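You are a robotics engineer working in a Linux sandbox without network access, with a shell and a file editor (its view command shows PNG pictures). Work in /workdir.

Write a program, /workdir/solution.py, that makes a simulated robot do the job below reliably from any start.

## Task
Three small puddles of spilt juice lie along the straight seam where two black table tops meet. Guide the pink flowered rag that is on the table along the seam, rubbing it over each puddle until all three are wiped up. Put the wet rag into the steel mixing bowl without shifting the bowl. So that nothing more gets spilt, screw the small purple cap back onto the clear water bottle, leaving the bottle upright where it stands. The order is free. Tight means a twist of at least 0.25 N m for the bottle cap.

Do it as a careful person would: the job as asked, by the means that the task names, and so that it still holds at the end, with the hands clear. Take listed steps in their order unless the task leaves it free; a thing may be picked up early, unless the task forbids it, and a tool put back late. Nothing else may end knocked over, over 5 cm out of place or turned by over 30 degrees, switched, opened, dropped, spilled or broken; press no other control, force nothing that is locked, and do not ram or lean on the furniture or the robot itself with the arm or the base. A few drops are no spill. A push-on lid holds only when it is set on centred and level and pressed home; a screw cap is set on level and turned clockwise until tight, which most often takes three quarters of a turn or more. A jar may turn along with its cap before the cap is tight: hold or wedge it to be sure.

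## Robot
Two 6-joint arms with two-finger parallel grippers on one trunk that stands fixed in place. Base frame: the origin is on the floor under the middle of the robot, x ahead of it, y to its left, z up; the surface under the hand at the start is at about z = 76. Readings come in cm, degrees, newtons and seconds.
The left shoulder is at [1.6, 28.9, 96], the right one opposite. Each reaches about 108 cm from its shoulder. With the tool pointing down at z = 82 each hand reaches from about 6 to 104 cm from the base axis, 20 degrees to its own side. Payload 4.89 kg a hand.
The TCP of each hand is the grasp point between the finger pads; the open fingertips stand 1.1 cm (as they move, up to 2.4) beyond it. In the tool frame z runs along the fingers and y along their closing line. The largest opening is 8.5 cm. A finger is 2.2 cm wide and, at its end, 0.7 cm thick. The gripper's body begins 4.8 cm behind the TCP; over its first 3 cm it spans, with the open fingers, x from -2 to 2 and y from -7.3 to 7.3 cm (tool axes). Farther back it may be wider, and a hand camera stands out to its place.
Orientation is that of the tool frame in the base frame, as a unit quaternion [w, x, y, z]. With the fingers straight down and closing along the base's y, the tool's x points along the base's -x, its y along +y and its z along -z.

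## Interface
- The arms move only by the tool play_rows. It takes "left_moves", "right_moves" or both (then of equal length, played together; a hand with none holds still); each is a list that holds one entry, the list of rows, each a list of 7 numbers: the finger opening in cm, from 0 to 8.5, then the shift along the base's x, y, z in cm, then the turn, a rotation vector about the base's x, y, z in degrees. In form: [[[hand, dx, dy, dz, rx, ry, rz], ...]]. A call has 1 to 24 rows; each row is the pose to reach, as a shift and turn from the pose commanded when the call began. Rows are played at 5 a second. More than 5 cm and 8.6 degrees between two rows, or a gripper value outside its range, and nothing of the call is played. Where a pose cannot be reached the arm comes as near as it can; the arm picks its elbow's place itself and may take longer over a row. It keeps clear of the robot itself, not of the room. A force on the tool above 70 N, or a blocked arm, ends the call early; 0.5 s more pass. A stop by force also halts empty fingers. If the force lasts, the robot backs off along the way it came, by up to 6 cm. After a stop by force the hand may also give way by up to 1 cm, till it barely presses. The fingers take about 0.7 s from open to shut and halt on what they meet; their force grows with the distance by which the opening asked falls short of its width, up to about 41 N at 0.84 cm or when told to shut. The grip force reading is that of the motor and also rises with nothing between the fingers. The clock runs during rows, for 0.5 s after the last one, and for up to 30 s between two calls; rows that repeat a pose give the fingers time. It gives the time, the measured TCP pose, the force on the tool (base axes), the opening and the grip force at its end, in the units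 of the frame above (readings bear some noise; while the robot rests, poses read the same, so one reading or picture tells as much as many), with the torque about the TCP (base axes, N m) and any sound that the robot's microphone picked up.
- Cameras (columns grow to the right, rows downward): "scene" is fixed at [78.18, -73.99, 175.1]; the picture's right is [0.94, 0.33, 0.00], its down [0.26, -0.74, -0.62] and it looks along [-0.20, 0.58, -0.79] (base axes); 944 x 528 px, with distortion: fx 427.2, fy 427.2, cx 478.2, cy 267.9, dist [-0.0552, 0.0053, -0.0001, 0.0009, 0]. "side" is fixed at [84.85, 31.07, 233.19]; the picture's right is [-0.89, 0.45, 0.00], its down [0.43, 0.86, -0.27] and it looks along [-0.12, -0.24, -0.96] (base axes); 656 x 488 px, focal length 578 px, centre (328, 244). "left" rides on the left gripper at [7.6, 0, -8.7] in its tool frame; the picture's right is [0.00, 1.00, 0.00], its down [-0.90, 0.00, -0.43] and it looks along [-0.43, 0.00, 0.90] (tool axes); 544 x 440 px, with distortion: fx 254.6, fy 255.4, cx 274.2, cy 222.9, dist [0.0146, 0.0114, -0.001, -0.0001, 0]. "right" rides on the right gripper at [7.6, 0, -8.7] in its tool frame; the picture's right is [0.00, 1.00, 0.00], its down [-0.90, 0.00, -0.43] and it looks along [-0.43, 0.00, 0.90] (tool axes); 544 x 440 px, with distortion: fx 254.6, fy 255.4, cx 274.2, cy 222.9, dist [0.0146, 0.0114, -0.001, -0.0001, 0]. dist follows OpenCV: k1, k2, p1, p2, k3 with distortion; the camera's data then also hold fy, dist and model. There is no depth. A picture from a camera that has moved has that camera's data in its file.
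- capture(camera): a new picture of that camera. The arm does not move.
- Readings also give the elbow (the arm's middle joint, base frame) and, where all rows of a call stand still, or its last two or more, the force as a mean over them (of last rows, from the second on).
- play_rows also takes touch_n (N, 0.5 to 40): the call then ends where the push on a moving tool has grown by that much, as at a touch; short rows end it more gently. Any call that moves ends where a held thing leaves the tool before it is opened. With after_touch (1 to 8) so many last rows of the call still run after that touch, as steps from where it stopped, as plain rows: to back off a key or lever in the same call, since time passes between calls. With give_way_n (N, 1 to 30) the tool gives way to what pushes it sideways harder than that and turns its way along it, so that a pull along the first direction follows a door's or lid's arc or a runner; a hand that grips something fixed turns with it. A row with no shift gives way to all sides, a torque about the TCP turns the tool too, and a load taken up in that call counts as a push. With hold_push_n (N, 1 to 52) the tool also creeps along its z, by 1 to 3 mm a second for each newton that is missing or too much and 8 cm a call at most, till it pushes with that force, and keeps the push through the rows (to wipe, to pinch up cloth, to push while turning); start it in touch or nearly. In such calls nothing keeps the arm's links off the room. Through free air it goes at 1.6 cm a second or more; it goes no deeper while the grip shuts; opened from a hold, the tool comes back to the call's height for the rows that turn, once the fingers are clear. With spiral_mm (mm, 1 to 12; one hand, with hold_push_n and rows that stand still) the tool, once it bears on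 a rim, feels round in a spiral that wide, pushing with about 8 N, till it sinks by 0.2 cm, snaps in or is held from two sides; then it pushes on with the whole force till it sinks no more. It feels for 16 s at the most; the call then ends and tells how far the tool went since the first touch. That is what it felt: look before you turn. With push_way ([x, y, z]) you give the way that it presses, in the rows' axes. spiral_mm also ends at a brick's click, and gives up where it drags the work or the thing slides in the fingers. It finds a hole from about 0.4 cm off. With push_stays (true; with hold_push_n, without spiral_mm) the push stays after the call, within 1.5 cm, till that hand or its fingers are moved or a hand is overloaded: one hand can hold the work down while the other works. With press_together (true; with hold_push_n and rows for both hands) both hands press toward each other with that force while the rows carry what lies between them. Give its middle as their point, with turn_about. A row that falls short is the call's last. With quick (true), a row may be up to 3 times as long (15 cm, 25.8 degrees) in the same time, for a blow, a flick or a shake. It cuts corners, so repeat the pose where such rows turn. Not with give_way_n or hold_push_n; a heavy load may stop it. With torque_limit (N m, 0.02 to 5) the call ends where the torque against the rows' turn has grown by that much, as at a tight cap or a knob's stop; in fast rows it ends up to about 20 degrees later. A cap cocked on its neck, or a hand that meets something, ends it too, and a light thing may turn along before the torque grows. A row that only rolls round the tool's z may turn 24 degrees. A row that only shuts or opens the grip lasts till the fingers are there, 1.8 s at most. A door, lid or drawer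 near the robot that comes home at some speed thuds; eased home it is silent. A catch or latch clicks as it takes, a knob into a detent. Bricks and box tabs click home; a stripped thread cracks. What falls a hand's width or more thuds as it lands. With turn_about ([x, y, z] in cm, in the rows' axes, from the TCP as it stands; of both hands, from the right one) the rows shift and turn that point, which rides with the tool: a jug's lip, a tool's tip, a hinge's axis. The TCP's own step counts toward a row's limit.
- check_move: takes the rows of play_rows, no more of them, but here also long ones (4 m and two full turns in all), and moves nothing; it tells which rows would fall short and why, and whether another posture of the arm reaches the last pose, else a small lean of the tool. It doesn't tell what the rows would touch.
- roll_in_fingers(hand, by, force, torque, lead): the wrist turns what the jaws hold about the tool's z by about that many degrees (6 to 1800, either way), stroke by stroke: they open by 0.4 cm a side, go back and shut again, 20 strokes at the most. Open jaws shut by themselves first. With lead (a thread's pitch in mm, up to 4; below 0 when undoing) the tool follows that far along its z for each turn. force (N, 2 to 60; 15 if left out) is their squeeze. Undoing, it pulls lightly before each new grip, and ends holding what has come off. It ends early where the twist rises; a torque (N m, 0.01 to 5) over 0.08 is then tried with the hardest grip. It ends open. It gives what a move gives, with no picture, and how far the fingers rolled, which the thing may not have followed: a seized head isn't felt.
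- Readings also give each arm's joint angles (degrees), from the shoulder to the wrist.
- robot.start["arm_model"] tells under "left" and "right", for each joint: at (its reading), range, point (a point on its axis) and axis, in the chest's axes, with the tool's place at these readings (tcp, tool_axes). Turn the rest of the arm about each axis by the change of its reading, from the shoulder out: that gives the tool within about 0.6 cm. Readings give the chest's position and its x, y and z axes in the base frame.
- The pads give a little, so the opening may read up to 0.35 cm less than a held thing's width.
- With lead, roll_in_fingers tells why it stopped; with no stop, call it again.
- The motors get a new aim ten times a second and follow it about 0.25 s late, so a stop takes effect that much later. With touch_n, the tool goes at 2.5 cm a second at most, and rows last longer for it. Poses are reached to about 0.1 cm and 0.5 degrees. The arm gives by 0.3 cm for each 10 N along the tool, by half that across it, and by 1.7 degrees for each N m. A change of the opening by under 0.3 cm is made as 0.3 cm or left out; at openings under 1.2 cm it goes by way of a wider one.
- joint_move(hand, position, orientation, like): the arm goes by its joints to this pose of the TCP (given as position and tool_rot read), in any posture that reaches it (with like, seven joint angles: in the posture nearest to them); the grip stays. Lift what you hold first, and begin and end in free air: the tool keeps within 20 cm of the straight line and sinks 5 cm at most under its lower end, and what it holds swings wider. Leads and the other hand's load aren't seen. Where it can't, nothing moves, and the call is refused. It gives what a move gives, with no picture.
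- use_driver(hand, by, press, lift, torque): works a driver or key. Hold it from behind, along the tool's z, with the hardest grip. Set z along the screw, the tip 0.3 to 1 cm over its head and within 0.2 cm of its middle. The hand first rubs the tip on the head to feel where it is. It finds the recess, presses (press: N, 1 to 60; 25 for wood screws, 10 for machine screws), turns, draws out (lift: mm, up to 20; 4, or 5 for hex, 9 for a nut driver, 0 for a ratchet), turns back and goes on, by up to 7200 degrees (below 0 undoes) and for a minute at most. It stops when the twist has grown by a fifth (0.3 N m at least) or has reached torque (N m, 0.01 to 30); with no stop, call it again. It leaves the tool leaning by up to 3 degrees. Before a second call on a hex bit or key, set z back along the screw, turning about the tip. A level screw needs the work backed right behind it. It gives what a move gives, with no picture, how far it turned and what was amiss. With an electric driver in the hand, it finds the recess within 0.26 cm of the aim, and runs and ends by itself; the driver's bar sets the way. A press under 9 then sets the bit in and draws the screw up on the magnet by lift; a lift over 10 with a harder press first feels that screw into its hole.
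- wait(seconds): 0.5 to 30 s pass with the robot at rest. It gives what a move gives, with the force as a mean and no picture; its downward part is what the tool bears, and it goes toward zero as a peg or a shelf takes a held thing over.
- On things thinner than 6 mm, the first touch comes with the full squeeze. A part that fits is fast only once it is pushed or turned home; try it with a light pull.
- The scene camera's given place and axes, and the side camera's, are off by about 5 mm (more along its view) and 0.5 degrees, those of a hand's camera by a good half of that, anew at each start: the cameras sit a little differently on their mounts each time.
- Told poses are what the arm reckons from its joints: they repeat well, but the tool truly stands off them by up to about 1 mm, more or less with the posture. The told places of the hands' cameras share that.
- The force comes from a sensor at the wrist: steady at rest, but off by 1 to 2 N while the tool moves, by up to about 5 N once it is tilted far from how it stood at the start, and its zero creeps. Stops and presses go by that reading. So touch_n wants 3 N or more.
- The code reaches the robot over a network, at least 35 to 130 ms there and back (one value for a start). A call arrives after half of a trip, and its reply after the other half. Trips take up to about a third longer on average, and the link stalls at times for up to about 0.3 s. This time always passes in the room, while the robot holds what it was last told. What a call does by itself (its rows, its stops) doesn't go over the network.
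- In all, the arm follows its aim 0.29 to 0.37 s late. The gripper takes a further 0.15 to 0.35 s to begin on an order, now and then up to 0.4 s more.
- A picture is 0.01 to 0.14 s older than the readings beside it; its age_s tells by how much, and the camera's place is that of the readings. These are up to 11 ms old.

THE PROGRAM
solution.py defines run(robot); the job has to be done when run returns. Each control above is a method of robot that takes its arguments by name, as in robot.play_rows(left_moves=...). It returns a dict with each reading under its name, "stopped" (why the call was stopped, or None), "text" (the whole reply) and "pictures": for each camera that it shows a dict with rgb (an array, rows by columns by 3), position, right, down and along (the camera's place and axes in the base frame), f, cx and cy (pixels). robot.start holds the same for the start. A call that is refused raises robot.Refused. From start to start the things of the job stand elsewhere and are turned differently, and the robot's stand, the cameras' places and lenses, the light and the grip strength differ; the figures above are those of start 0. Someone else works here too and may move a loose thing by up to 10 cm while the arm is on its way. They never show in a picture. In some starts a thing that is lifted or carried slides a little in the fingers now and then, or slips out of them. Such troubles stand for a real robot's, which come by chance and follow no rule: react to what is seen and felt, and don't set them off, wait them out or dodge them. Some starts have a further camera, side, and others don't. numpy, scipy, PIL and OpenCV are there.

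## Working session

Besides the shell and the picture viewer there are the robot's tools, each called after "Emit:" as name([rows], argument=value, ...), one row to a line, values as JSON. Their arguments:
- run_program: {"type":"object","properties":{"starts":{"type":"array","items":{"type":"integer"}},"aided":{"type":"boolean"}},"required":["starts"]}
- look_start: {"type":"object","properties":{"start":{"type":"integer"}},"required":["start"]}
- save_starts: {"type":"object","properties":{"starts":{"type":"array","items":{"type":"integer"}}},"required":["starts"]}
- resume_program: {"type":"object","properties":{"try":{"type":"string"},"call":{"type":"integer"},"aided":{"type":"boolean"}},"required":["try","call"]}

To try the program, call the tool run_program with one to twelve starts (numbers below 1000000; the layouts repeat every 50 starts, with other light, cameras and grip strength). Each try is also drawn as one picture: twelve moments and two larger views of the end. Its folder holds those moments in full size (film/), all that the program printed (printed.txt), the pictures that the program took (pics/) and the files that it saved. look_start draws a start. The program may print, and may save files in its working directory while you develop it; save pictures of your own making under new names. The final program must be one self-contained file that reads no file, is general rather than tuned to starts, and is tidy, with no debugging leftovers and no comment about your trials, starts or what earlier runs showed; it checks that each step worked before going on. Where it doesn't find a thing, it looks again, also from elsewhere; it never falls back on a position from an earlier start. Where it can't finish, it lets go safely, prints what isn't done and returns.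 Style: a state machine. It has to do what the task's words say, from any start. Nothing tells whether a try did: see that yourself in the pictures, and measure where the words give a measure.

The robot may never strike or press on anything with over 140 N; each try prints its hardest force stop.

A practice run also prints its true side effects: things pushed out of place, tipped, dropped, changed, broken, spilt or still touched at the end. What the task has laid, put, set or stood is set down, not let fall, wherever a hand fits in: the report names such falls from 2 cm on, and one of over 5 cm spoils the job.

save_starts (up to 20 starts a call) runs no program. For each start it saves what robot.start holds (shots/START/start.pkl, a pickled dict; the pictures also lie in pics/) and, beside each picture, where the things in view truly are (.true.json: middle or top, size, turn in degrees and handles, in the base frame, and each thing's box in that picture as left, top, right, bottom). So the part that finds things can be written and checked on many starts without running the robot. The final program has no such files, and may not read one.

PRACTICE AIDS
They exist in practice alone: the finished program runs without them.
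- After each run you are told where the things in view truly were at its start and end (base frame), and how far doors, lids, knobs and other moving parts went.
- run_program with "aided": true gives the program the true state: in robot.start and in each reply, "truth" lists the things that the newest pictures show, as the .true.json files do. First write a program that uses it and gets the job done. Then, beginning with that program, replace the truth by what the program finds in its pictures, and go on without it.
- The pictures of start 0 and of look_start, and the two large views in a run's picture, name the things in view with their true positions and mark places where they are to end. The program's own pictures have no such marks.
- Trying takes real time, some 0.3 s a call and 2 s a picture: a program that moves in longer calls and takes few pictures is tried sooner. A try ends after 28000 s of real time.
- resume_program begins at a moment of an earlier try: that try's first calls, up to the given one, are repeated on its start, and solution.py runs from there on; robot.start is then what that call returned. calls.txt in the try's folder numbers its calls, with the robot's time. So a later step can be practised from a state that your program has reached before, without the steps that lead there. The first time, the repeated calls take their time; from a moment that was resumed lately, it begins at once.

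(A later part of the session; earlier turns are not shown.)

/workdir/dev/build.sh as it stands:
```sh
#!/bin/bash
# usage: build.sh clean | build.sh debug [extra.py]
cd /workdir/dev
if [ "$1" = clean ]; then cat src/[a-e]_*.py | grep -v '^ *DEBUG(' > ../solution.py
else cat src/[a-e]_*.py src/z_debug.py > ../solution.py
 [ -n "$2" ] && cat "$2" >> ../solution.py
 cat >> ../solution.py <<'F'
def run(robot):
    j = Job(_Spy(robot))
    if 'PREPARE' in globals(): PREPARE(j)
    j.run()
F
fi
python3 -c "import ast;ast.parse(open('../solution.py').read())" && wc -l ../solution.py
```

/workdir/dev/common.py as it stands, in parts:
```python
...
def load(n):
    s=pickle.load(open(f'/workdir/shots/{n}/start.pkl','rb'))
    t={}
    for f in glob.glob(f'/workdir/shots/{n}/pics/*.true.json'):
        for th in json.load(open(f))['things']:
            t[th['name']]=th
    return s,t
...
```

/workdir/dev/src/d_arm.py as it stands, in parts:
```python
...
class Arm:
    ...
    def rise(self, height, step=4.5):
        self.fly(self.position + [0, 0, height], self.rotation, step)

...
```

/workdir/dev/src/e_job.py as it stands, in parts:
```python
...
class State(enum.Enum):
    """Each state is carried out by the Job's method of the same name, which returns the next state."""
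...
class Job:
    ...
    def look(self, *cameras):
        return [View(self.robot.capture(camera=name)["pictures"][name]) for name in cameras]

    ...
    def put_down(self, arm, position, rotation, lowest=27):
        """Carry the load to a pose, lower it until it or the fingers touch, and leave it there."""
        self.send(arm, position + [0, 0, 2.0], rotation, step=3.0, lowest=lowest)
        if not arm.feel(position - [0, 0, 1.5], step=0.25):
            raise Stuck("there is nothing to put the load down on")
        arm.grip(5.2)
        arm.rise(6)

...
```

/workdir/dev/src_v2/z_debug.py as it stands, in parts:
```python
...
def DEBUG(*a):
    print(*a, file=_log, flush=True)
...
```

Emit:
run_program(starts=[20,22], aided=true)

```text
start 20: the program ran to its end; ended at 205 s after 150 calls; force stops 0; side effects: bottle/cap was dropped, not set down; picture: runs/027_start20/film.png
truly, at the start (base frame, cm): spare flowered rag middle [86.3, -47.1, 76.7], its own corners [[87.7, -32.9, 76.1], [80.5, -47.9, 76.2], [84.2, -60.9, 76.2], [89.5, -45.6, 78.5]], 41% lying open; steel mixing bowl middle [50.8, -17.7, 82.2], turned -92.0 degrees; water bottle middle [82.2, 36.1, 87.8], turned 38.0 degrees; bucket lid middle [50.6, 45.3, 103.8], turned 90.0 degrees; bottle cap middle [52.0, 17.0, 76.7], turned 90.0 degrees
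truly, at the end (base frame, cm): spare flowered rag middle [86.3, -47.1, 76.7], its own corners [[87.7, -32.9, 76.1], [80.5, -47.9, 76.2], [84.2, -60.9, 76.2], [89.5, -45.6, 78.5]], 41% lying open; steel mixing bowl middle [50.8, -17.7, 82.2], turned -92.0 degrees; water bottle middle [82.2, 36.1, 87.8], turned 38.0 degrees; bottle cap middle [43.8, 4.8, 76.7], turned 125.0 degrees; birthday candle pack middle [71.7, 15.8, 76.9], turned 90.0 degrees; torn wrapper middle [77.1, 6.3, 76.0], its own corners [[79.1, 2.7, 76.0], [77.9, 10.4, 76.0], [75.1, 10.0, 76.1], [76.3, 2.3, 76.0]], 100% lying open; bucket lid middle [50.6, 45.3, 103.8], turned 90.0 degrees; red bucket middle [50.6, 45.3, 88.8], turned 90.0 degrees
truly, parts that move: carton lid turns from 0 (shut) to 115 (open) degrees: -0 at the start, -0 to -0 on the way, -0 at the end
Something slipped out of the fingers at AIM_CAP; looking for it.
Something slipped out of the fingers at AIM_CAP; looking for it.
Something slipped out of the fingers at AIM_CAP; looking for it.
Not done: the cap is not screwed tight onto the bottle; the puddles are not wiped up; the rag is not in the bowl.

start 22: the program ran to its end; ended at 192 s after 150 calls; force stops 0; side effects: bottle/cap was dropped, not set down; picture: runs/027_start22/film.png
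truly, at the start (base frame, cm): spare flowered rag middle [91.3, -37.1, 76.7], its own corners [[92.7, -22.9, 76.1], [85.5, -37.9, 76.2], [89.2, -50.9, 76.2], [94.5, -35.6, 78.5]], 41% lying open; steel mixing bowl middle [69.0, -6.4, 82.2], turned -77.0 degrees; water bottle middle [87.2, 46.1, 87.8], turned 38.0 degrees; bucket lid middle [55.6, 55.3, 103.8], turned 90.0 degrees; bottle cap middle [57.0, 27.0, 76.7], turned 90.0 degrees
truly, at the end (base frame, cm): spare flowered rag middle [91.3, -37.1, 76.7], its own corners [[92.7, -22.9, 76.1], [85.5, -37.9, 76.2], [89.2, -50.9, 76.2], [94.5, -35.6, 78.5]], 41% lying open; steel mixing bowl middle [69.0, -6.4, 82.2], turned -77.0 degrees; water bottle middle [87.2, 46.1, 87.8], turned 38.0 degrees; bottle cap middle [48.6, 19.9, 76.7], turned 87.0 degrees; bucket lid middle [55.6, 55.3, 103.8], turned 90.0 degrees; birthday candle pack middle [76.7, 25.8, 76.9], turned 90.0 degrees; red bucket middle [55.6, 55.3, 88.8], turned 90.0 degrees; torn wrapper middle [82.1, 16.3, 76.0], its own corners [[84.1, 12.7, 76.0], [82.9, 20.4, 76.0], [80.1, 20.0, 76.1], [81.3, 12.3, 76.0]], 100% lying open
truly, parts that move: carton lid turns from 0 (shut) to 115 (open) degrees: -0 at the start, -0 to -0 on the way, -0 at the end
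Something slipped out of the fingers at AIM_CAP; looking for it.
Something slipped out of the fingers at AIM_CAP; looking for it.
Something slipped out of the fingers at AIM_CAP; looking for it.
Not done: the cap is not screwed tight onto the bottle; the puddles are not wiped up; the rag is not in the bowl.
```

```bash
cd /workdir/runs; for d in 027_*; do echo $d; grep -E '=====|shift|roll|upturned|FORCED|table felt|bottle cap' $d/log.txt | sed -E "s/.*(\('bottle cap'[^)]*\)).*/   \1/" | uniq | cut -c1-110 | tr '\n' '|' | sed 's/=====/\n/g'; done
```

```text
027_start20

 survey|
 find_bottle|
 find_cap|
 shift_cap|   ('bottle cap', [52.0, 17.0, 76.7], 90.0, 0)|upturned 0.0053143427|shift right [51.626 16.722] -29.999999999999996 [45.  5.] False|table felt -0.04999999999999716|
 take_cap|   ('bottle cap', [45.2, 5.0, 76.7], 121.0, 0)|upturned 0.01407671|table felt 0.0|   ('bottle cap', [44.8, 5.0, 76.7], 122.0, 1)|FORCED DROP from [44.72  4.93 93.57]|
 find_bottle|   ('bottle cap', [44.7, 4.9, 76.7], 125.0, 0)|
 find_cap|
 take_cap|   ('bottle cap', [44.7, 4.9, 76.7], 125.0, 0)|upturned 0.016176917|table felt -0.009999999999990905|   ('bottle cap', [44.3, 5.0, 76.7], 124.0, 0)|FORCED DROP from [44.2   4.98 92.99]|
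 find_bottle|   ('bottle cap', [44.8, 4.8, 76.7], 119.0, 0)|
 find_cap|
 take_cap|   ('bottle cap', [44.8, 4.8, 76.7], 119.0, 0)|upturned 0.013274342|table felt -0.01999999999999602|   ('bottle cap', [44.3, 4.7, 76.7], 120.0, 0)|FORCED DROP from [44.32  4.8  96.  ]|
 find_bottle|   ('bottle cap', [44.3, 4.8, 76.7], 125.0, 0)|
 find_cap|
 take_cap|   ('bottle cap', [44.3, 4.8, 76.7], 125.0, 0)|upturned 0.015063345|table felt -0.009999999999990905|   ('bottle cap', [43.8, 4.8, 76.7], 125.0, 0)|
 would aim|   ('bottle cap', [43.9, 4.7, 102.7], 125.0, 0)|   ('bottle cap', [43.8, 4.8, 76.7], 125.0, 0)|027_start22

 survey|
 find_bottle|
 find_cap|
 shift_cap|   ('bottle cap', [57.0, 27.0, 76.7], 90.0, 0)|upturned 0.009242009|shift right [57.317 26.636] -15.000000000000002 [49. 19.] False|table felt -0.01999999999999602|
 take_cap|   ('bottle cap', [48.5, 19.0, 76.7], 103.0, 0)|upturned 0.021285404|table felt 0.0|   ('bottle cap', [48.6, 19.2, 76.7], 102.0, 0)|FORCED DROP from [48.63 19.3  95.  ]|
 find_bottle|   ('bottle cap', [48.6, 19.3, 76.7], 102.0, 0)|
 find_cap|
 take_cap|   ('bottle cap', [48.6, 19.3, 76.7], 102.0, 0)|upturned 0.025250167|table felt 0.0|   ('bottle cap', [48.7, 19.5, 76.7], 102.0, 0)|FORCED DROP from [48.7  19.55 88.63]|
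 find_bottle|   ('bottle cap', [48.6, 19.5, 76.7], 102.0, 0)|
 find_cap|
 take_cap|   ('bottle cap', [48.6, 19.5, 76.7], 102.0, 0)|upturned 0.034158804|table felt -0.009999999999990905|   ('bottle cap', [48.7, 19.7, 76.7], 103.0, 0)|FORCED DROP from [48.62 19.75 94.19]|
 find_bottle|   ('bottle cap', [48.6, 19.7, 76.7], 88.0, 0)|
 find_cap|
 take_cap|   ('bottle cap', [48.6, 19.7, 76.7], 88.0, 0)|upturned 0.027754258|table felt 0.0|   ('bottle cap', [48.6, 20.0, 76.7], 87.0, 0)|
 would aim|   ('bottle cap', [48.5, 20.0, 102.8], 87.0, 0)|   ('bottle cap', [48.6, 19.9, 76.7], 87.0, 0)|
```

```bash
cd /workdir/dev; cat > x_roll.py <<'P'
Job.find_rag = lambda self: State.DONE
FORCE = [2]
_lu = lies_upturned
def lies_upturned(view, cap):
    return _lu(view, cap) or FORCE[0] > 0
_roll, _grasp = Job.roll_cap, Job.grasp_cap
def _roll2(self):
    if FORCE[0] == 1:
        n = [0]
        def g(*a, **k):
            n[0] += 1
            return n[0] == 1 and _grasp(self, *a, **k)
        self.grasp_cap = g
    r = _roll(self)
    self.__dict__.pop('grasp_cap', None)
    FORCE[0] = 0
    return r
Job.roll_cap = _roll2
def _aim2(self):
    DEBUG('===== would aim'); self.look('left'); self.put_down(self.left, self.left.load.position, self.left.load.rotation, lowest=6); self.left.rise(15); self.look('left')
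    if self.visits[State.AIM_CAP] == 1:
        FORCE[0] = 1
        return State.FIND_CAP
    return State.DONE
Job.aim_cap = _aim2
P
./build.sh debug x_roll.py; cat > sum.sh <<'P'
#!/bin/bash
for d in /workdir/runs/$1_*; do echo; echo $d; grep -E "=====|^shift|^roll|^upturned|FORCED|table felt|bottle cap|STOP|${2:-zzzz}" $d/log.txt | sed -E "s/.*\('bottle cap', ([^)]*)\).*/cap \1/; s/.*-> (\[[^]]*\]).*STOP (.{30}).*/STOP \1 \2/" | grep -v 'the force on the tool changed' | uniq | cut -c1-110 | tr '\n' '|' | sed 's/=====/\n/g'; done
P
chmod +x sum.sh
```

```text
1389 ../solution.py
```

Emit:
run_program(starts=[20,22], aided=true)

```text
start 20: the program ran to its end; ended at 430 s after 360 calls; force stops 0; side effects: bottle/cap tipped; picture: runs/028_start20/film.png
truly, at the start (base frame, cm): spare flowered rag middle [86.3, -47.1, 76.7], its own corners [[87.7, -32.9, 76.1], [80.5, -47.9, 76.2], [84.2, -60.9, 76.2], [89.5, -45.6, 78.5]], 41% lying open; steel mixing bowl middle [50.8, -17.7, 82.2], turned -92.0 degrees; water bottle middle [82.2, 36.1, 87.8], turned 38.0 degrees; bucket lid middle [50.6, 45.3, 103.8], turned 90.0 degrees; bottle cap middle [52.0, 17.0, 76.7], turned 90.0 degrees
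truly, at the end (base frame, cm): spare flowered rag middle [86.3, -47.1, 76.7], its own corners [[87.7, -32.9, 76.1], [80.5, -47.9, 76.2], [84.2, -60.9, 76.2], [89.5, -45.6, 78.5]], 41% lying open; steel mixing bowl middle [50.8, -17.7, 82.2], turned -92.0 degrees; water bottle middle [82.2, 36.1, 87.8], turned 38.0 degrees; bucket lid middle [50.6, 45.3, 103.8], turned 90.0 degrees; red bucket middle [50.6, 45.3, 88.8], turned 90.0 degrees
truly, parts that move: carton lid turns from 0 (shut) to 115 (open) degrees: -0 at the start, -0 to -0 on the way, -0 at the end
Giving up at FIND_CAP: it failed again and again.
Not done: the cap is not screwed tight onto the bottle; the puddles are not wiped up; the rag is not in the bowl.

start 22: the program ran to its end; ended at 271 s after 200 calls; force stops 0; side effects: none; picture: runs/028_start22/film.png
truly, at the start (base frame, cm): spare flowered rag middle [91.3, -37.1, 76.7], its own corners [[92.7, -22.9, 76.1], [85.5, -37.9, 76.2], [89.2, -50.9, 76.2], [94.5, -35.6, 78.5]], 41% lying open; steel mixing bowl middle [69.0, -6.4, 82.2], turned -77.0 degrees; water bottle middle [87.2, 46.1, 87.8], turned 38.0 degrees; bucket lid middle [55.6, 55.3, 103.8], turned 90.0 degrees; bottle cap middle [57.0, 27.0, 76.7], turned 90.0 degrees
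truly, at the end (base frame, cm): spare flowered rag middle [91.3, -37.1, 76.7], its own corners [[92.7, -22.9, 76.1], [85.5, -37.9, 76.2], [89.2, -50.9, 76.2], [94.5, -35.6, 78.5]], 41% lying open; steel mixing bowl middle [69.0, -6.4, 82.2], turned -77.0 degrees; water bottle middle [87.2, 46.1, 87.8], turned 38.0 degrees; bottle cap middle [48.6, 19.0, 76.7], turned 25.0 degrees; bucket lid middle [55.6, 55.3, 103.8], turned 90.0 degrees; birthday candle pack middle [76.7, 25.8, 76.9], turned 90.0 degrees; red bucket middle [55.6, 55.3, 88.8], turned 90.0 degrees; torn wrapper middle [82.1, 16.3, 76.0], its own corners [[84.1, 12.7, 76.0], [82.9, 20.4, 76.0], [80.1, 20.0, 76.1], [81.3, 12.3, 76.0]], 100% lying open
truly, parts that move: carton lid turns from 0 (shut) to 115 (open) degrees: -0 at the start, -0 to -0 on the way, -0 at the end
Giving up at ROLL_CAP: the right arm is held up.
The right hand can't be cleared: Stuck('the right arm is held up')
Not done: the cap is not screwed tight onto the bottle; the puddles are not wiped up; the rag is not in the bowl.
```

```bash
/workdir/dev/sum.sh 028
```

```text
/workdir/runs/028_start20

 survey|
 find_bottle|
 find_cap|
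 shift_cap|cap [52.0, 17.0, 76.7], 90.0, 0|upturned 0.008630447|shift right [51.696 16.616] -15.000000000000002 [51. 17.] True|STOP [51.74, 16.59, 78.0] stopped in row 6 (right hand):|table felt -0.04999999999999716|STOP [50.98, 17.03, 78.4] stopped in row 11 (right hand)|
 roll_cap|roll right [51. 17.] -30|cap [51.1, 17.1, 76.7], 103.0, 0|upturned -0.00094008446|STOP [51.94, 16.11, 78.01] stopped in row 6 (right hand):|table felt -0.06689894323753265|STOP [49.52, 17.88, 78.63] stopped in row 11 (right hand)|STOP [52.14, 16.34, 77.99] stopped in row 7 (right hand):|table felt -0.08689894323754288|STOP [50.25, 17.43, 78.48] stopped in row 11 (right hand)|
 find_cap|cap [50.9, 16.9, 76.7], -45.0, 180|
 shift_cap|cap [50.9, 16.9, 76.7], -45.0, 180|upturned 0.47590494|shift right [50.685 16.504] -15.000000000000002 [51. 17.] True|STOP [50.67, 16.49, 77.99] stopped in row 7 (right hand):|table felt -0.060000000000002274|STOP [51.02, 17.01, 78.4] stopped in row 11 (right hand)|
 roll_cap|roll right [51. 17.] -30|upturned 0.53072655|STOP [51.83, 16.07, 78.0] stopped in row 6 (right hand):|table felt -0.07689894323753776|STOP [49.44, 17.77, 78.51] stopped in row 11 (right hand)|STOP [52.16, 16.35, 77.99] stopped in row 7 (right hand):|table felt -0.08689894323754288|STOP [50.24, 17.49, 78.49] stopped in row 12 (right hand)|
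 find_cap|cap [51.4, 16.8, 76.7], 135.0, 0|
 shift_cap|cap [51.4, 16.8, 76.7], 135.0, 0|upturned 0.005887598|shift right [51.141 16.46 ] -15.000000000000002 [45.  5.] False|STOP [51.16, 16.47, 77.99] stopped in row 6 (right hand):|table felt -0.060000000000002274|STOP [45.02, 5.01, 78.45] stopped in row 10 (right hand)|
 take_cap|cap [45.2, 5.0, 76.7], 152.0, 0|upturned 0.011210948|STOP [44.73, 5.0, 78.03] stopped in row 6 (left hand): |table felt -0.01999999999999602|cap [44.8, 5.0, 76.7], 151.0, 0|
 would aim|cap [44.7, 5.0, 80.7], 151.0, 0|STOP [44.74, 4.91, 78.46] stopped in row 11 (left hand):|cap [44.8, 4.9, 76.7], 151.0, 0|
 find_cap|cap [44.8, 4.9, 76.7], 151.0, 0|
 take_cap|cap [44.8, 4.9, 76.7], 151.0, 0|upturned 0.015096709|
 shift_cap|cap [44.8, 4.9, 76.7], 151.0, 0|upturned 0.019486643|shift right [44.325  4.753] -45.00000000000001 [45.  5.] True|STOP [44.38, 4.75, 78.02] stopped in row 6 (right hand):|table felt -0.030000000000001137|STOP [45.04, 5.03, 78.38] stopped in row 11 (right hand)|
 roll_cap|roll left [45.  5.] 0|cap [45.2, 5.0, 76.7], -163.0, 0|upturned -0.0004851222|STOP [46.07, 4.69, 78.09] stopped in row 6 (left hand): |table felt 0.013101056762465646|STOP [43.26, 4.95, 78.55] stopped in row 11 (left hand):|
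 find_cap|cap [45.1, 5.3, 77.6], -90.0, 90|
 take_cap|cap [45.1, 5.3, 77.6], -90.0, 90|upturned 0.1348076|STOP [44.91, 4.98, 78.05] stopped in row 6 (left hand): |table felt 0.0|cap [45.0, 5.1, 77.5], -83.0, 91|
 return_cap|STOP [45.0, 4.94, 78.46] stopped in row 10 (left hand):|
 find_cap|cap [45.0, 5.2, 77.6], -84.0, 90|
 take_cap|cap [45.0, 5.2, 77.6], -84.0, 90|upturned 0.13046245|STOP [44.92, 4.89, 78.05] stopped in row 6 (left hand): |table felt 0.0|
 tip_cap|
 find_cap|cap [47.0, 5.0, 77.5], 135.0, 90|
 take_cap|cap [47.0, 5.0, 77.5], 135.0, 90|
 find_cap|cap [47.0, 5.0, 77.5], 135.0, 90|
 take_cap|cap [47.0, 5.0, 77.5], 135.0, 90|
 find_cap|cap [47.0, 5.0, 77.5], 135.0, 90|
 take_cap|cap [47.0, 5.0, 77.5], 135.0, 90|
 find_cap|cap [47.0, 5.0, 77.5], 135.0, 90|
 take_cap|cap [47.0, 5.0, 77.5], 135.0, 90|
 find_cap|cap [47.0, 5.0, 77.5], 135.0, 90|
 take_cap|cap [47.0, 5.0, 77.5], 135.0, 90|
 find_cap|cap [47.0, 5.0, 77.5], 135.0, 90|
 take_cap|cap [47.0, 5.0, 77.5], 135.0, 90|
 find_cap|cap [47.0, 5.0, 77.5], 135.0, 90|
 take_cap|cap [47.0, 5.0, 77.5], 135.0, 90|
 find_cap|cap [47.0, 5.0, 77.5], 135.0, 90|
 take_cap|cap [47.0, 5.0, 77.5], 135.0, 90|
 find_cap|cap [47.0, 5.0, 77.5], 135.0, 90|
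 take_cap|cap [47.0, 5.0, 77.5], 135.0, 90|
/workdir/runs/028_start22

 survey|
 find_bottle|
 find_cap|
 shift_cap|cap [57.0, 27.0, 76.7], 90.0, 0|upturned 0.005042188|shift right [57.334 26.621] -15.000000000000002 [57. 27.] True|STOP [57.29, 26.69, 78.05] stopped in row 6 (right hand):|table felt 0.0|STOP [57.0, 26.98, 78.47] stopped in row 10 (right hand)|
 roll_cap|roll right [57. 27.] -30|cap [56.6, 27.0, 76.7], 104.0, 0|upturned 0.0011518449|STOP [58.03, 25.92, 78.07] stopped in row 7 (right hand):|table felt -0.006898943237544586|STOP [55.35, 27.95, 79.31] stopped in row 8 (right hand):|STOP [58.13, 26.28, 78.06] stopped in row 7 (right hand):|table felt -0.01689894323753549|STOP [56.09, 27.46, 78.55] stopped in row 12 (right hand)|
 find_cap|cap [56.9, 27.0, 76.7], 105.0, 180|
 shift_cap|cap [56.9, 27.0, 76.7], 105.0, 180|upturned 0.52357006|shift right [57.342 26.644] -15.000000000000002 [57. 27.] True|STOP [57.33, 26.65, 78.05] stopped in row 6 (right hand):|table felt 0.0|STOP [56.97, 27.01, 78.51] stopped in row 11 (right hand)|
 roll_cap|roll right [57. 27.] -30|cap [56.5, 27.0, 76.7], 121.0, 180|upturned 0.5730617|STOP [57.84, 25.98, 78.05] stopped in row 6 (right hand):|table felt -0.026898943237540607|STOP [55.42, 27.9, 79.21] stopped in row 8 (right hand):|STOP [58.16, 26.36, 78.08] stopped in row 6 (right hand):|table felt 0.00310105676246053|STOP [56.19, 27.47, 78.52] stopped in row 11 (right hand)|
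 find_cap|cap [57.0, 27.0, 76.7], 26.0, 0|
 shift_cap|cap [57.0, 27.0, 76.7], 26.0, 0|upturned 0.0022829585|shift right [57.409 26.73 ] -0.0 [49. 19.] False|STOP [57.42, 26.77, 78.06] stopped in row 6 (right hand):|table felt 0.010000000000005116|STOP [49.01, 19.06, 78.48] stopped in row 10 (right hand)|
 take_cap|cap [48.5, 19.1, 76.7], 26.0, 0|upturned 0.025056511|STOP [48.59, 19.28, 78.04] stopped in row 6 (left hand): |table felt -0.009999999999990905|cap [48.6, 19.3, 76.7], 25.0, 0|
 would aim|cap [48.6, 19.3, 80.7], 25.0, 0|STOP [48.7, 19.3, 78.52] stopped in row 11 (left hand):|cap [48.7, 19.3, 76.7], 25.0, 0|
 find_cap|cap [48.7, 19.3, 76.7], 25.0, 0|
 take_cap|cap [48.7, 19.3, 76.7], 25.0, 0|upturned 0.029256381|
 shift_cap|cap [48.7, 19.3, 76.7], 25.0, 0|upturned 0.0139346495|shift right [49.156 19.043] -0.0 [49. 19.] True|STOP [49.15, 19.07, 78.03] stopped in row 6 (right hand):|table felt -0.01999999999999602|STOP [49.05, 18.98, 78.34] stopped in row 11 (right hand)|
 roll_cap|roll right [49. 19.] 150|cap [48.6, 19.0, 76.7], 25.0, 0|
```

```bash
cd /workdir/runs; tail -22 028_start22/log.txt | cut -c1-420; echo; grep -n -A12 '===== tip_cap' 028_start20/log.txt | cut -c1-260; grep -B16 '===== tip_cap' 028_start20/log.txt | cut -c1-260; grep -B12 '===== return_cap' 028_start20/log.txt | cut -c1-260
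```

```text
routes [np.float64(13.3)]
[188] 255.3 r 2x[0.0, 0.0, 0.0, 3.54, 0.0, 0.0, 0.0]  -> [49.14, 19.07, 81.95] yaw 0.2 lean [0.1, 0.1] F [0.4, 0.1, -0.7] T [0.0, 0.06, -0.03] w 3.04 g 41.0 
[189] 256.3 r 1x[0.0, -0.14, -0.07, -1.5, -0.11, 0.11, -0.23]  -> [48.98, 18.96, 80.54] yaw -0.3 lean [-0.2, -0.2] F [0.0, 0.0, 0.6] T [0.01, 0.0, -0.01] w 3.04 g 40.2 
[190] 259.1 r 15x[0.0, 0.02, 0.04, -3.59, 0.0, 0.0, 0.0] {'touch_n': 3} -> [49.05, 18.98, 78.34] yaw -0.3 lean [-0.2, -0.2] F [0.1, -0.8, 1.2] T [0.1, 0.01, -0.01] w 3.04 g 0.3 STOP stopped in row 11 (right hand): the force on the tool changed by as much as was asked; the commanded pose now 
[191] 260.9 r 4x[5.2, 0.0, 0.0, 0.0, 0.0, 0.0, 0.0]  -> [49.05, 18.98, 78.35] yaw -0.3 lean [-0.2, -0.2] F [0.1, -0.7, 0.6] T [0.11, 0.03, -0.01] w 5.19 g 0.1 
[192] 261.9 r 2x[5.2, 0.0, 0.0, 6.0, 0.0, 0.0, 0.0]  -> [49.04, 19.0, 84.31] yaw -0.3 lean [-0.2, -0.2] F [-0.2, -0.1, -0.1] T [0.02, -0.02, -0.04] w 5.19 g 0.1 
===== roll_cap
roll right [49. 19.] 150
routes [np.float64(18.6)]
routes [-inf, -inf, -inf, -inf]
[193] 264.0 r 5x[5.2, 0.0, 0.0, 18.69, 0.0, 0.0, 0.0]  -> [49.02, 18.95, 103.08] yaw -0.3 lean [-0.2, -0.1] F [-0.1, -0.3, -0.4] T [0.06, -0.01, -0.03] w 5.19 g 0.0 
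[194] 266.8 r 10x[5.2, -0.0, 0.05, -0.08, -17.16, 21.37, 73.66]  -> [48.98, 19.02, 102.95] yaw 74.9 lean [-5.7, -24.1] F [-0.4, -1.8, 0.7] T [0.27, -0.09, 0.02] w 5.19 g 0.1 
[195] 268.4 r 10x[5.2, 0.02, -0.02, 0.05, -29.37, -11.45, 72.84]  -> [49.03, 19.05, 102.93] yaw 105.4 lean [16.0, -32.6] F [-1.6, -2.5, 1.4] T [0.38, -0.16, 0.29] w 5.19 g 0.0  right hand out of reach, approached as far as the arm can: row 5 (row 5: the arm would meet the other arm; short by 0.0 cm and 3.0 degrees)
[196] 269.2 r 6x[5.2, -0.03, -0.05, 0.07, -15.9, -6.31, 39.31]  -> [49.04, 19.07, 102.92] yaw 105.4 lean [16.2, -32.6] F [-1.4, -2.5, 1.1] T [0.36, -0.16, 0.28] w 5.19 g 0.1  right hand out of reach, approached as far as the arm can: row 1 (row 1: the arm would meet the other arm; short by 0.0 cm and 7.0 degrees)
[197] capture right ('spare flower', [91.3, -37.1, 76.7], None, None) ('steel mixing', [69.0, -6.4, 82.2], -77.0, 0) ('water bottle', [87.2, 46.1, 87.8], 38.0, 0) ('bottle cap', [48.6, 19.0, 76.7], 25.0, 0)
[198] capture scene ('spare flower', [91.3, -37.1, 76.7], None, None) ('steel mixing', [69.0, -6.4, 82.2], -77.0, 0) ('water bottle', [87.2, 46.1, 87.8], 38.0, 0) ('bottle cap', [48.6, 19.0, 76.7], 25.0, 0)
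cap seen [49. 19.] [array([48.681, 19.634])]
routes [np.float64(11.1)]
[199] 270.4 r 6x[5.2, -5.32, 3.43, 0.08, -15.92, -6.2, 39.16]  -> [49.04, 19.07, 102.92] yaw 105.4 lean [16.2, -32.6] F [-1.5, -2.5, 1.4] T [0.39, -0.15, 0.29] w 5.19 g 0.1  right hand out of reach, approached as far as the arm can: row 1 (row 1: the arm would meet the other arm; short by 1.1 cm and 7.0 degrees)
routes [np.float64(18.6)]
routes [np.float64(19.5)]
[200] 271.2 r 2x[5.2, 0.0, 0.0, 5.08, 0.0, 0.0, 0.0]  -> [49.04, 19.05, 103.62] yaw 105.4 lean [16.1, -32.5] F [-2.3, -3.1, 0.9] T [0.4, -0.27, 0.34] w 5.19 g 0.1  right hand out of reach, approached as far as the arm can: row 1 (row 1: the arm would meet the other arm; short by 1.9 cm and 0.0 degrees)

390:===== tip_cap
391-[256] 359.8 l 4x[4.2, 0.0, 0.0, 0.0, 0.0, 0.0, 0.0]  -> [44.91, 4.87, 78.44] yaw -44.9 lean [-0.0, 0.3] F [-0.1, 0.8, -0.2] T [-0.11, -0.03, -0.01] w 4.2 g 0.0 
392-[257] 360.9 l 2x[4.2, 0.0, 0.0, 2.0, 0.0, 0.0, 0.0]  -> [44.89, 4.9, 80.5] yaw -44.9 lean [-0.0, 0.3] F [-1.3, 0.2, 0.2] T [-0.06, -0.21, -0.01] w 4.2 g 0.1 
393-[258] 363.6 l 10x[4.2, 2.05, 2.05, 0.01, 0.0, 0.0, 0.0] {'touch_n': 3} -> [46.93, 6.93, 80.49] yaw -44.9 lean [-0.0, 0.3] F [-0.3, 0.5, 0.5] T [-0.09, -0.07, 0.0] w 4.2 g 0.0 
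394-===== find_cap
395-[259] 365.6 l 4x[5.2, 0.0, 0.0, 0.0, 0.0, 0.0, 0.0]  -> [46.92, 6.93, 80.49] yaw -44.9 lean [-0.0, 0.3] F [-0.4, 0.3, 0.7] T [-0.06, -0.09, 0.01] w 5.2 g 0.0 
396-[260] 367.5 l 6x[5.2, 0.0, 0.0, 22.51, 0.0, 0.0, 0.0]  -> [46.85, 6.97, 103.04] yaw -44.9 lean [-0.0, 0.3] F [-0.6, 0.4, -0.8] T [-0.06, -0.09, -0.02] w 5.2 g 0.0 
397-[261] capture left ('spare flower', [86.3, -47.1, 76.7], None, None) ('steel mixing', [50.8, -17.7, 82.2], -92.0, 0) ('water bottle', [82.2, 36.1, 87.8], 38.0, 0) ('bottle cap', [47.0, 5.0, 77.5], 135.0, 90)
398-[262] capture right ('spare flower', [86.3, -47.1, 76.7], None, None) ('steel mixing', [50.8, -17.7, 82.2], -92.0, 0) ('water bottle', [82.2, 36.1, 87.8], 38.0, 0) ('bottle cap', [47.0, 5.0, 77.5], 135.0, 90)
399-[263] capture scene ('spare flower', [86.3, -47.1, 76.7], None, None) ('steel mixing', [50.8, -17.7, 82.2], -92.0, 0) ('water bottle', [82.2, 36.1, 87.8], 38.0, 0) ('bottle cap', [47.0, 5.0, 77.5], 135.0, 90)
400-[264] capture side ('spare flower', [86.3, -47.1, 76.7], None, None) ('steel mixing', [50.8, -17.7, 82.2], -92.0, 0) ('water bottle', [82.2, 36.1, 87.8], 38.0, 0) ('bottle cap', [47.0, 5.0, 77.5], 135.0, 90)
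401-===== take_cap
402-routes [np.float64(23.7)]
[245] 345.6 l 12x[5.2, 0.15, 0.4, -0.02, -0.17, -0.07, -90.18]  -> [45.05, 5.35, 102.99] yaw -45.0 lean [-0.2, -0.2] F [0.2, 0.1, -0.6] T [-0.02, 0.03, -0.02] w 5.24 g 0.1 
[246] capture left ('spare flower', [86.3, -47.1, 76.7], None, None) ('steel mixing', [50.8, -17.7, 82.2], -92.0, 0) ('water bottle', [82.2, 36.1, 87.8], 38.0, 0) ('bottle cap', [45.0, 5.2, 77.6], -84.0, 90)
[247] capture scene ('spare flower', [86.3, -47.1, 76.7], None, None) ('steel mixing', [50.8, -17.7, 82.2], -92.0, 0) ('water bottle', [82.2, 36.1, 87.8], 38.0, 0) ('bottle cap', [45.0, 5.2, 77.6], -84.0, 90)
cap seen [44.991  5.41 ] [array([44.735,  4.884])]
routes [np.float64(14.7)]
[248] 346.9 l 1x[5.2, -0.32, -0.47, 0.01, 0.17, -0.19, 0.03]  -> [44.76, 4.91, 102.98] yaw -44.9 lean [0.3, 0.1] F [0.7, 0.1, 0.1] T [-0.03, 0.09, -0.01] w 5.24 g 0.0 
[249] 348.7 l 5x[5.2, -0.03, -0.03, -18.98, -0.12, 0.3, -0.08]  -> [44.71, 4.92, 84.04] yaw -45.4 lean [-0.2, -0.3] F [-1.4, 0.2, -0.4] T [-0.04, -0.21, -0.01] w 5.24 g 0.1 
[250] capture left ('spare flower', [86.3, -47.1, 76.7], None, None) ('steel mixing', [50.8, -17.7, 82.2], -92.0, 0) ('water bottle', [82.2, 36.1, 87.8], 38.0, 0) ('bottle cap', [45.0, 5.2, 77.6], -84.0, 90)
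cap seen [44.735  4.884] [array([44.876,  4.874])]
upturned 0.13046245
[251] 350.7 l 3x[5.2, 0.17, -0.05, -2.99, 0.27, -0.24, 0.39] {'touch_n': 6} -> [44.86, 4.81, 80.99] yaw -44.9 lean [0.2, -0.1] F [-1.1, -0.1, 0.5] T [0.0, -0.18, 0.0] w 5.24 g 0.1 
[252] 352.5 l 5x[5.2, 0.02, 0.06, -2.19, 0.0, 0.0, 0.0] {'touch_n': 3} -> [44.94, 4.82, 78.83] yaw -44.9 lean [-0.1, 0.4] F [0.3, 0.5, 0.2] T [-0.08, 0.02, 0.0] w 5.24 g 0.0 
[253] 354.3 l 10x[5.2, -0.06, 0.05, -1.98, 0.0, 0.0, 0.0] {'touch_n': 3} -> [44.92, 4.89, 78.05] yaw -44.9 lean [-0.0, 0.3] F [0.0, 0.2, 1.3] T [-0.04, -0.04, 0.02] w 5.24 g 0.1 STOP stopped in row 6 (left hand): the force on the tool changed by as much as was
table felt 0.0
[254] 355.3 l 1x[5.2, 0.0, 0.0, 0.42, 0.0, 0.0, 0.0]  -> [44.91, 4.87, 78.45] yaw -44.9 lean [-0.0, 0.3] F [-0.4, 1.0, -0.4] T [-0.15, -0.06, 0.0] w 5.24 g 0.0 
[255] 357.6 l 4x[0.0, 0.0, 0.0, 0.0, 0.0, 0.0, 0.0]  -> [44.91, 4.87, 78.44] yaw -44.9 lean [-0.0, 0.3] F [-0.2, 0.8, -0.6] T [-0.12, -0.05, -0.01] w 1.4 g 25.7 
===== tip_cap
cap seen [44.741  4.985] [array([44.89 ,  4.977])]
upturned 0.1348076
[226] 315.4 l 4x[5.2, 0.12, 0.02, -3.0, -0.32, 0.13, -0.33] {'touch_n': 6} -> [44.89, 5.04, 81.08] yaw -45.2 lean [-0.1, -0.3] F [-1.4, 0.3, 0.0] T [-0.05, -0.22, 0.0] w 5.2 g 0.0 
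[227] 317.1 l 5x[5.2, -0.0, -0.06, -2.28, 0.0, 0.0, 0.0] {'touch_n': 3} -> [44.86, 4.87, 78.76] yaw -45.2 lean [-0.1, -0.3] F [-0.8, 0.4, 0.2] T [-0.06, -0.12, 0.01] w 5.2 g 0.0 
[228] 318.9 l 10x[5.2, 0.03, 0.11, -1.91, 0.0, 0.0, 0.0] {'touch_n': 3} -> [44.91, 4.98, 78.05] yaw -45.2 lean [-0.1, -0.3] F [-0.7, -0.2, 0.9] T [0.02, -0.07, 0.01] w 5.2 g 0.0 STOP stopped in row 6 (left hand): the force on the tool changed by as much as was
table felt 0.0
[229] 319.8 l 1x[5.2, 0.0, 0.0, 0.42, 0.0, 0.0, 0.0]  -> [44.92, 4.99, 78.48] yaw -45.2 lean [-0.1, -0.3] F [0.2, -0.1, -0.3] T [0.0, 0.01, 0.0] w 5.2 g 0.0 
[230] 321.9 l 4x[0.0, 0.0, 0.0, 0.0, 0.0, 0.0, 0.0]  -> [44.91, 4.98, 78.48] yaw -45.2 lean [-0.1, -0.3] F [0.1, 0.3, 0.5] T [-0.06, 0.02, 0.0] w 2.92 g 25.7 
[231] 323.9 l 4x[4.2, 0.0, 0.0, 0.0, 0.0, 0.0, 0.0]  -> [44.91, 4.98, 78.48] yaw -45.2 lean [-0.1, -0.3] F [0.1, 0.6, 0.6] T [-0.1, 0.0, 0.0] w 4.2 g 0.1 
[232] 327.0 l 12x[4.2, -0.0, -0.01, 0.0, 0.35, 0.15, 90.18]  -> [44.91, 4.94, 78.49] yaw 45.3 lean [-0.1, 0.1] F [0.1, 0.7, 0.4] T [-0.11, 0.02, -0.02] w 4.2 g 0.0 
[233] 328.9 l 4x[0.0, 0.0, 0.0, 0.0, 0.0, 0.0, 0.0]  -> [44.9, 4.94, 78.49] yaw 45.2 lean [-0.1, 0.1] F [0.1, 0.6, 0.2] T [-0.11, 0.02, -0.01] w 3.2 g 25.8 
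[234] capture left ('spare flower', [86.3, -47.1, 76.7], None, None) ('steel mixing', [50.8, -17.7, 82.2], -92.0, 0) ('water bottle', [82.2, 36.1, 87.8], 38.0, 0) ('bottle cap', [45.0, 5.1, 77.5], -83.0, 91)
===== return_cap
```

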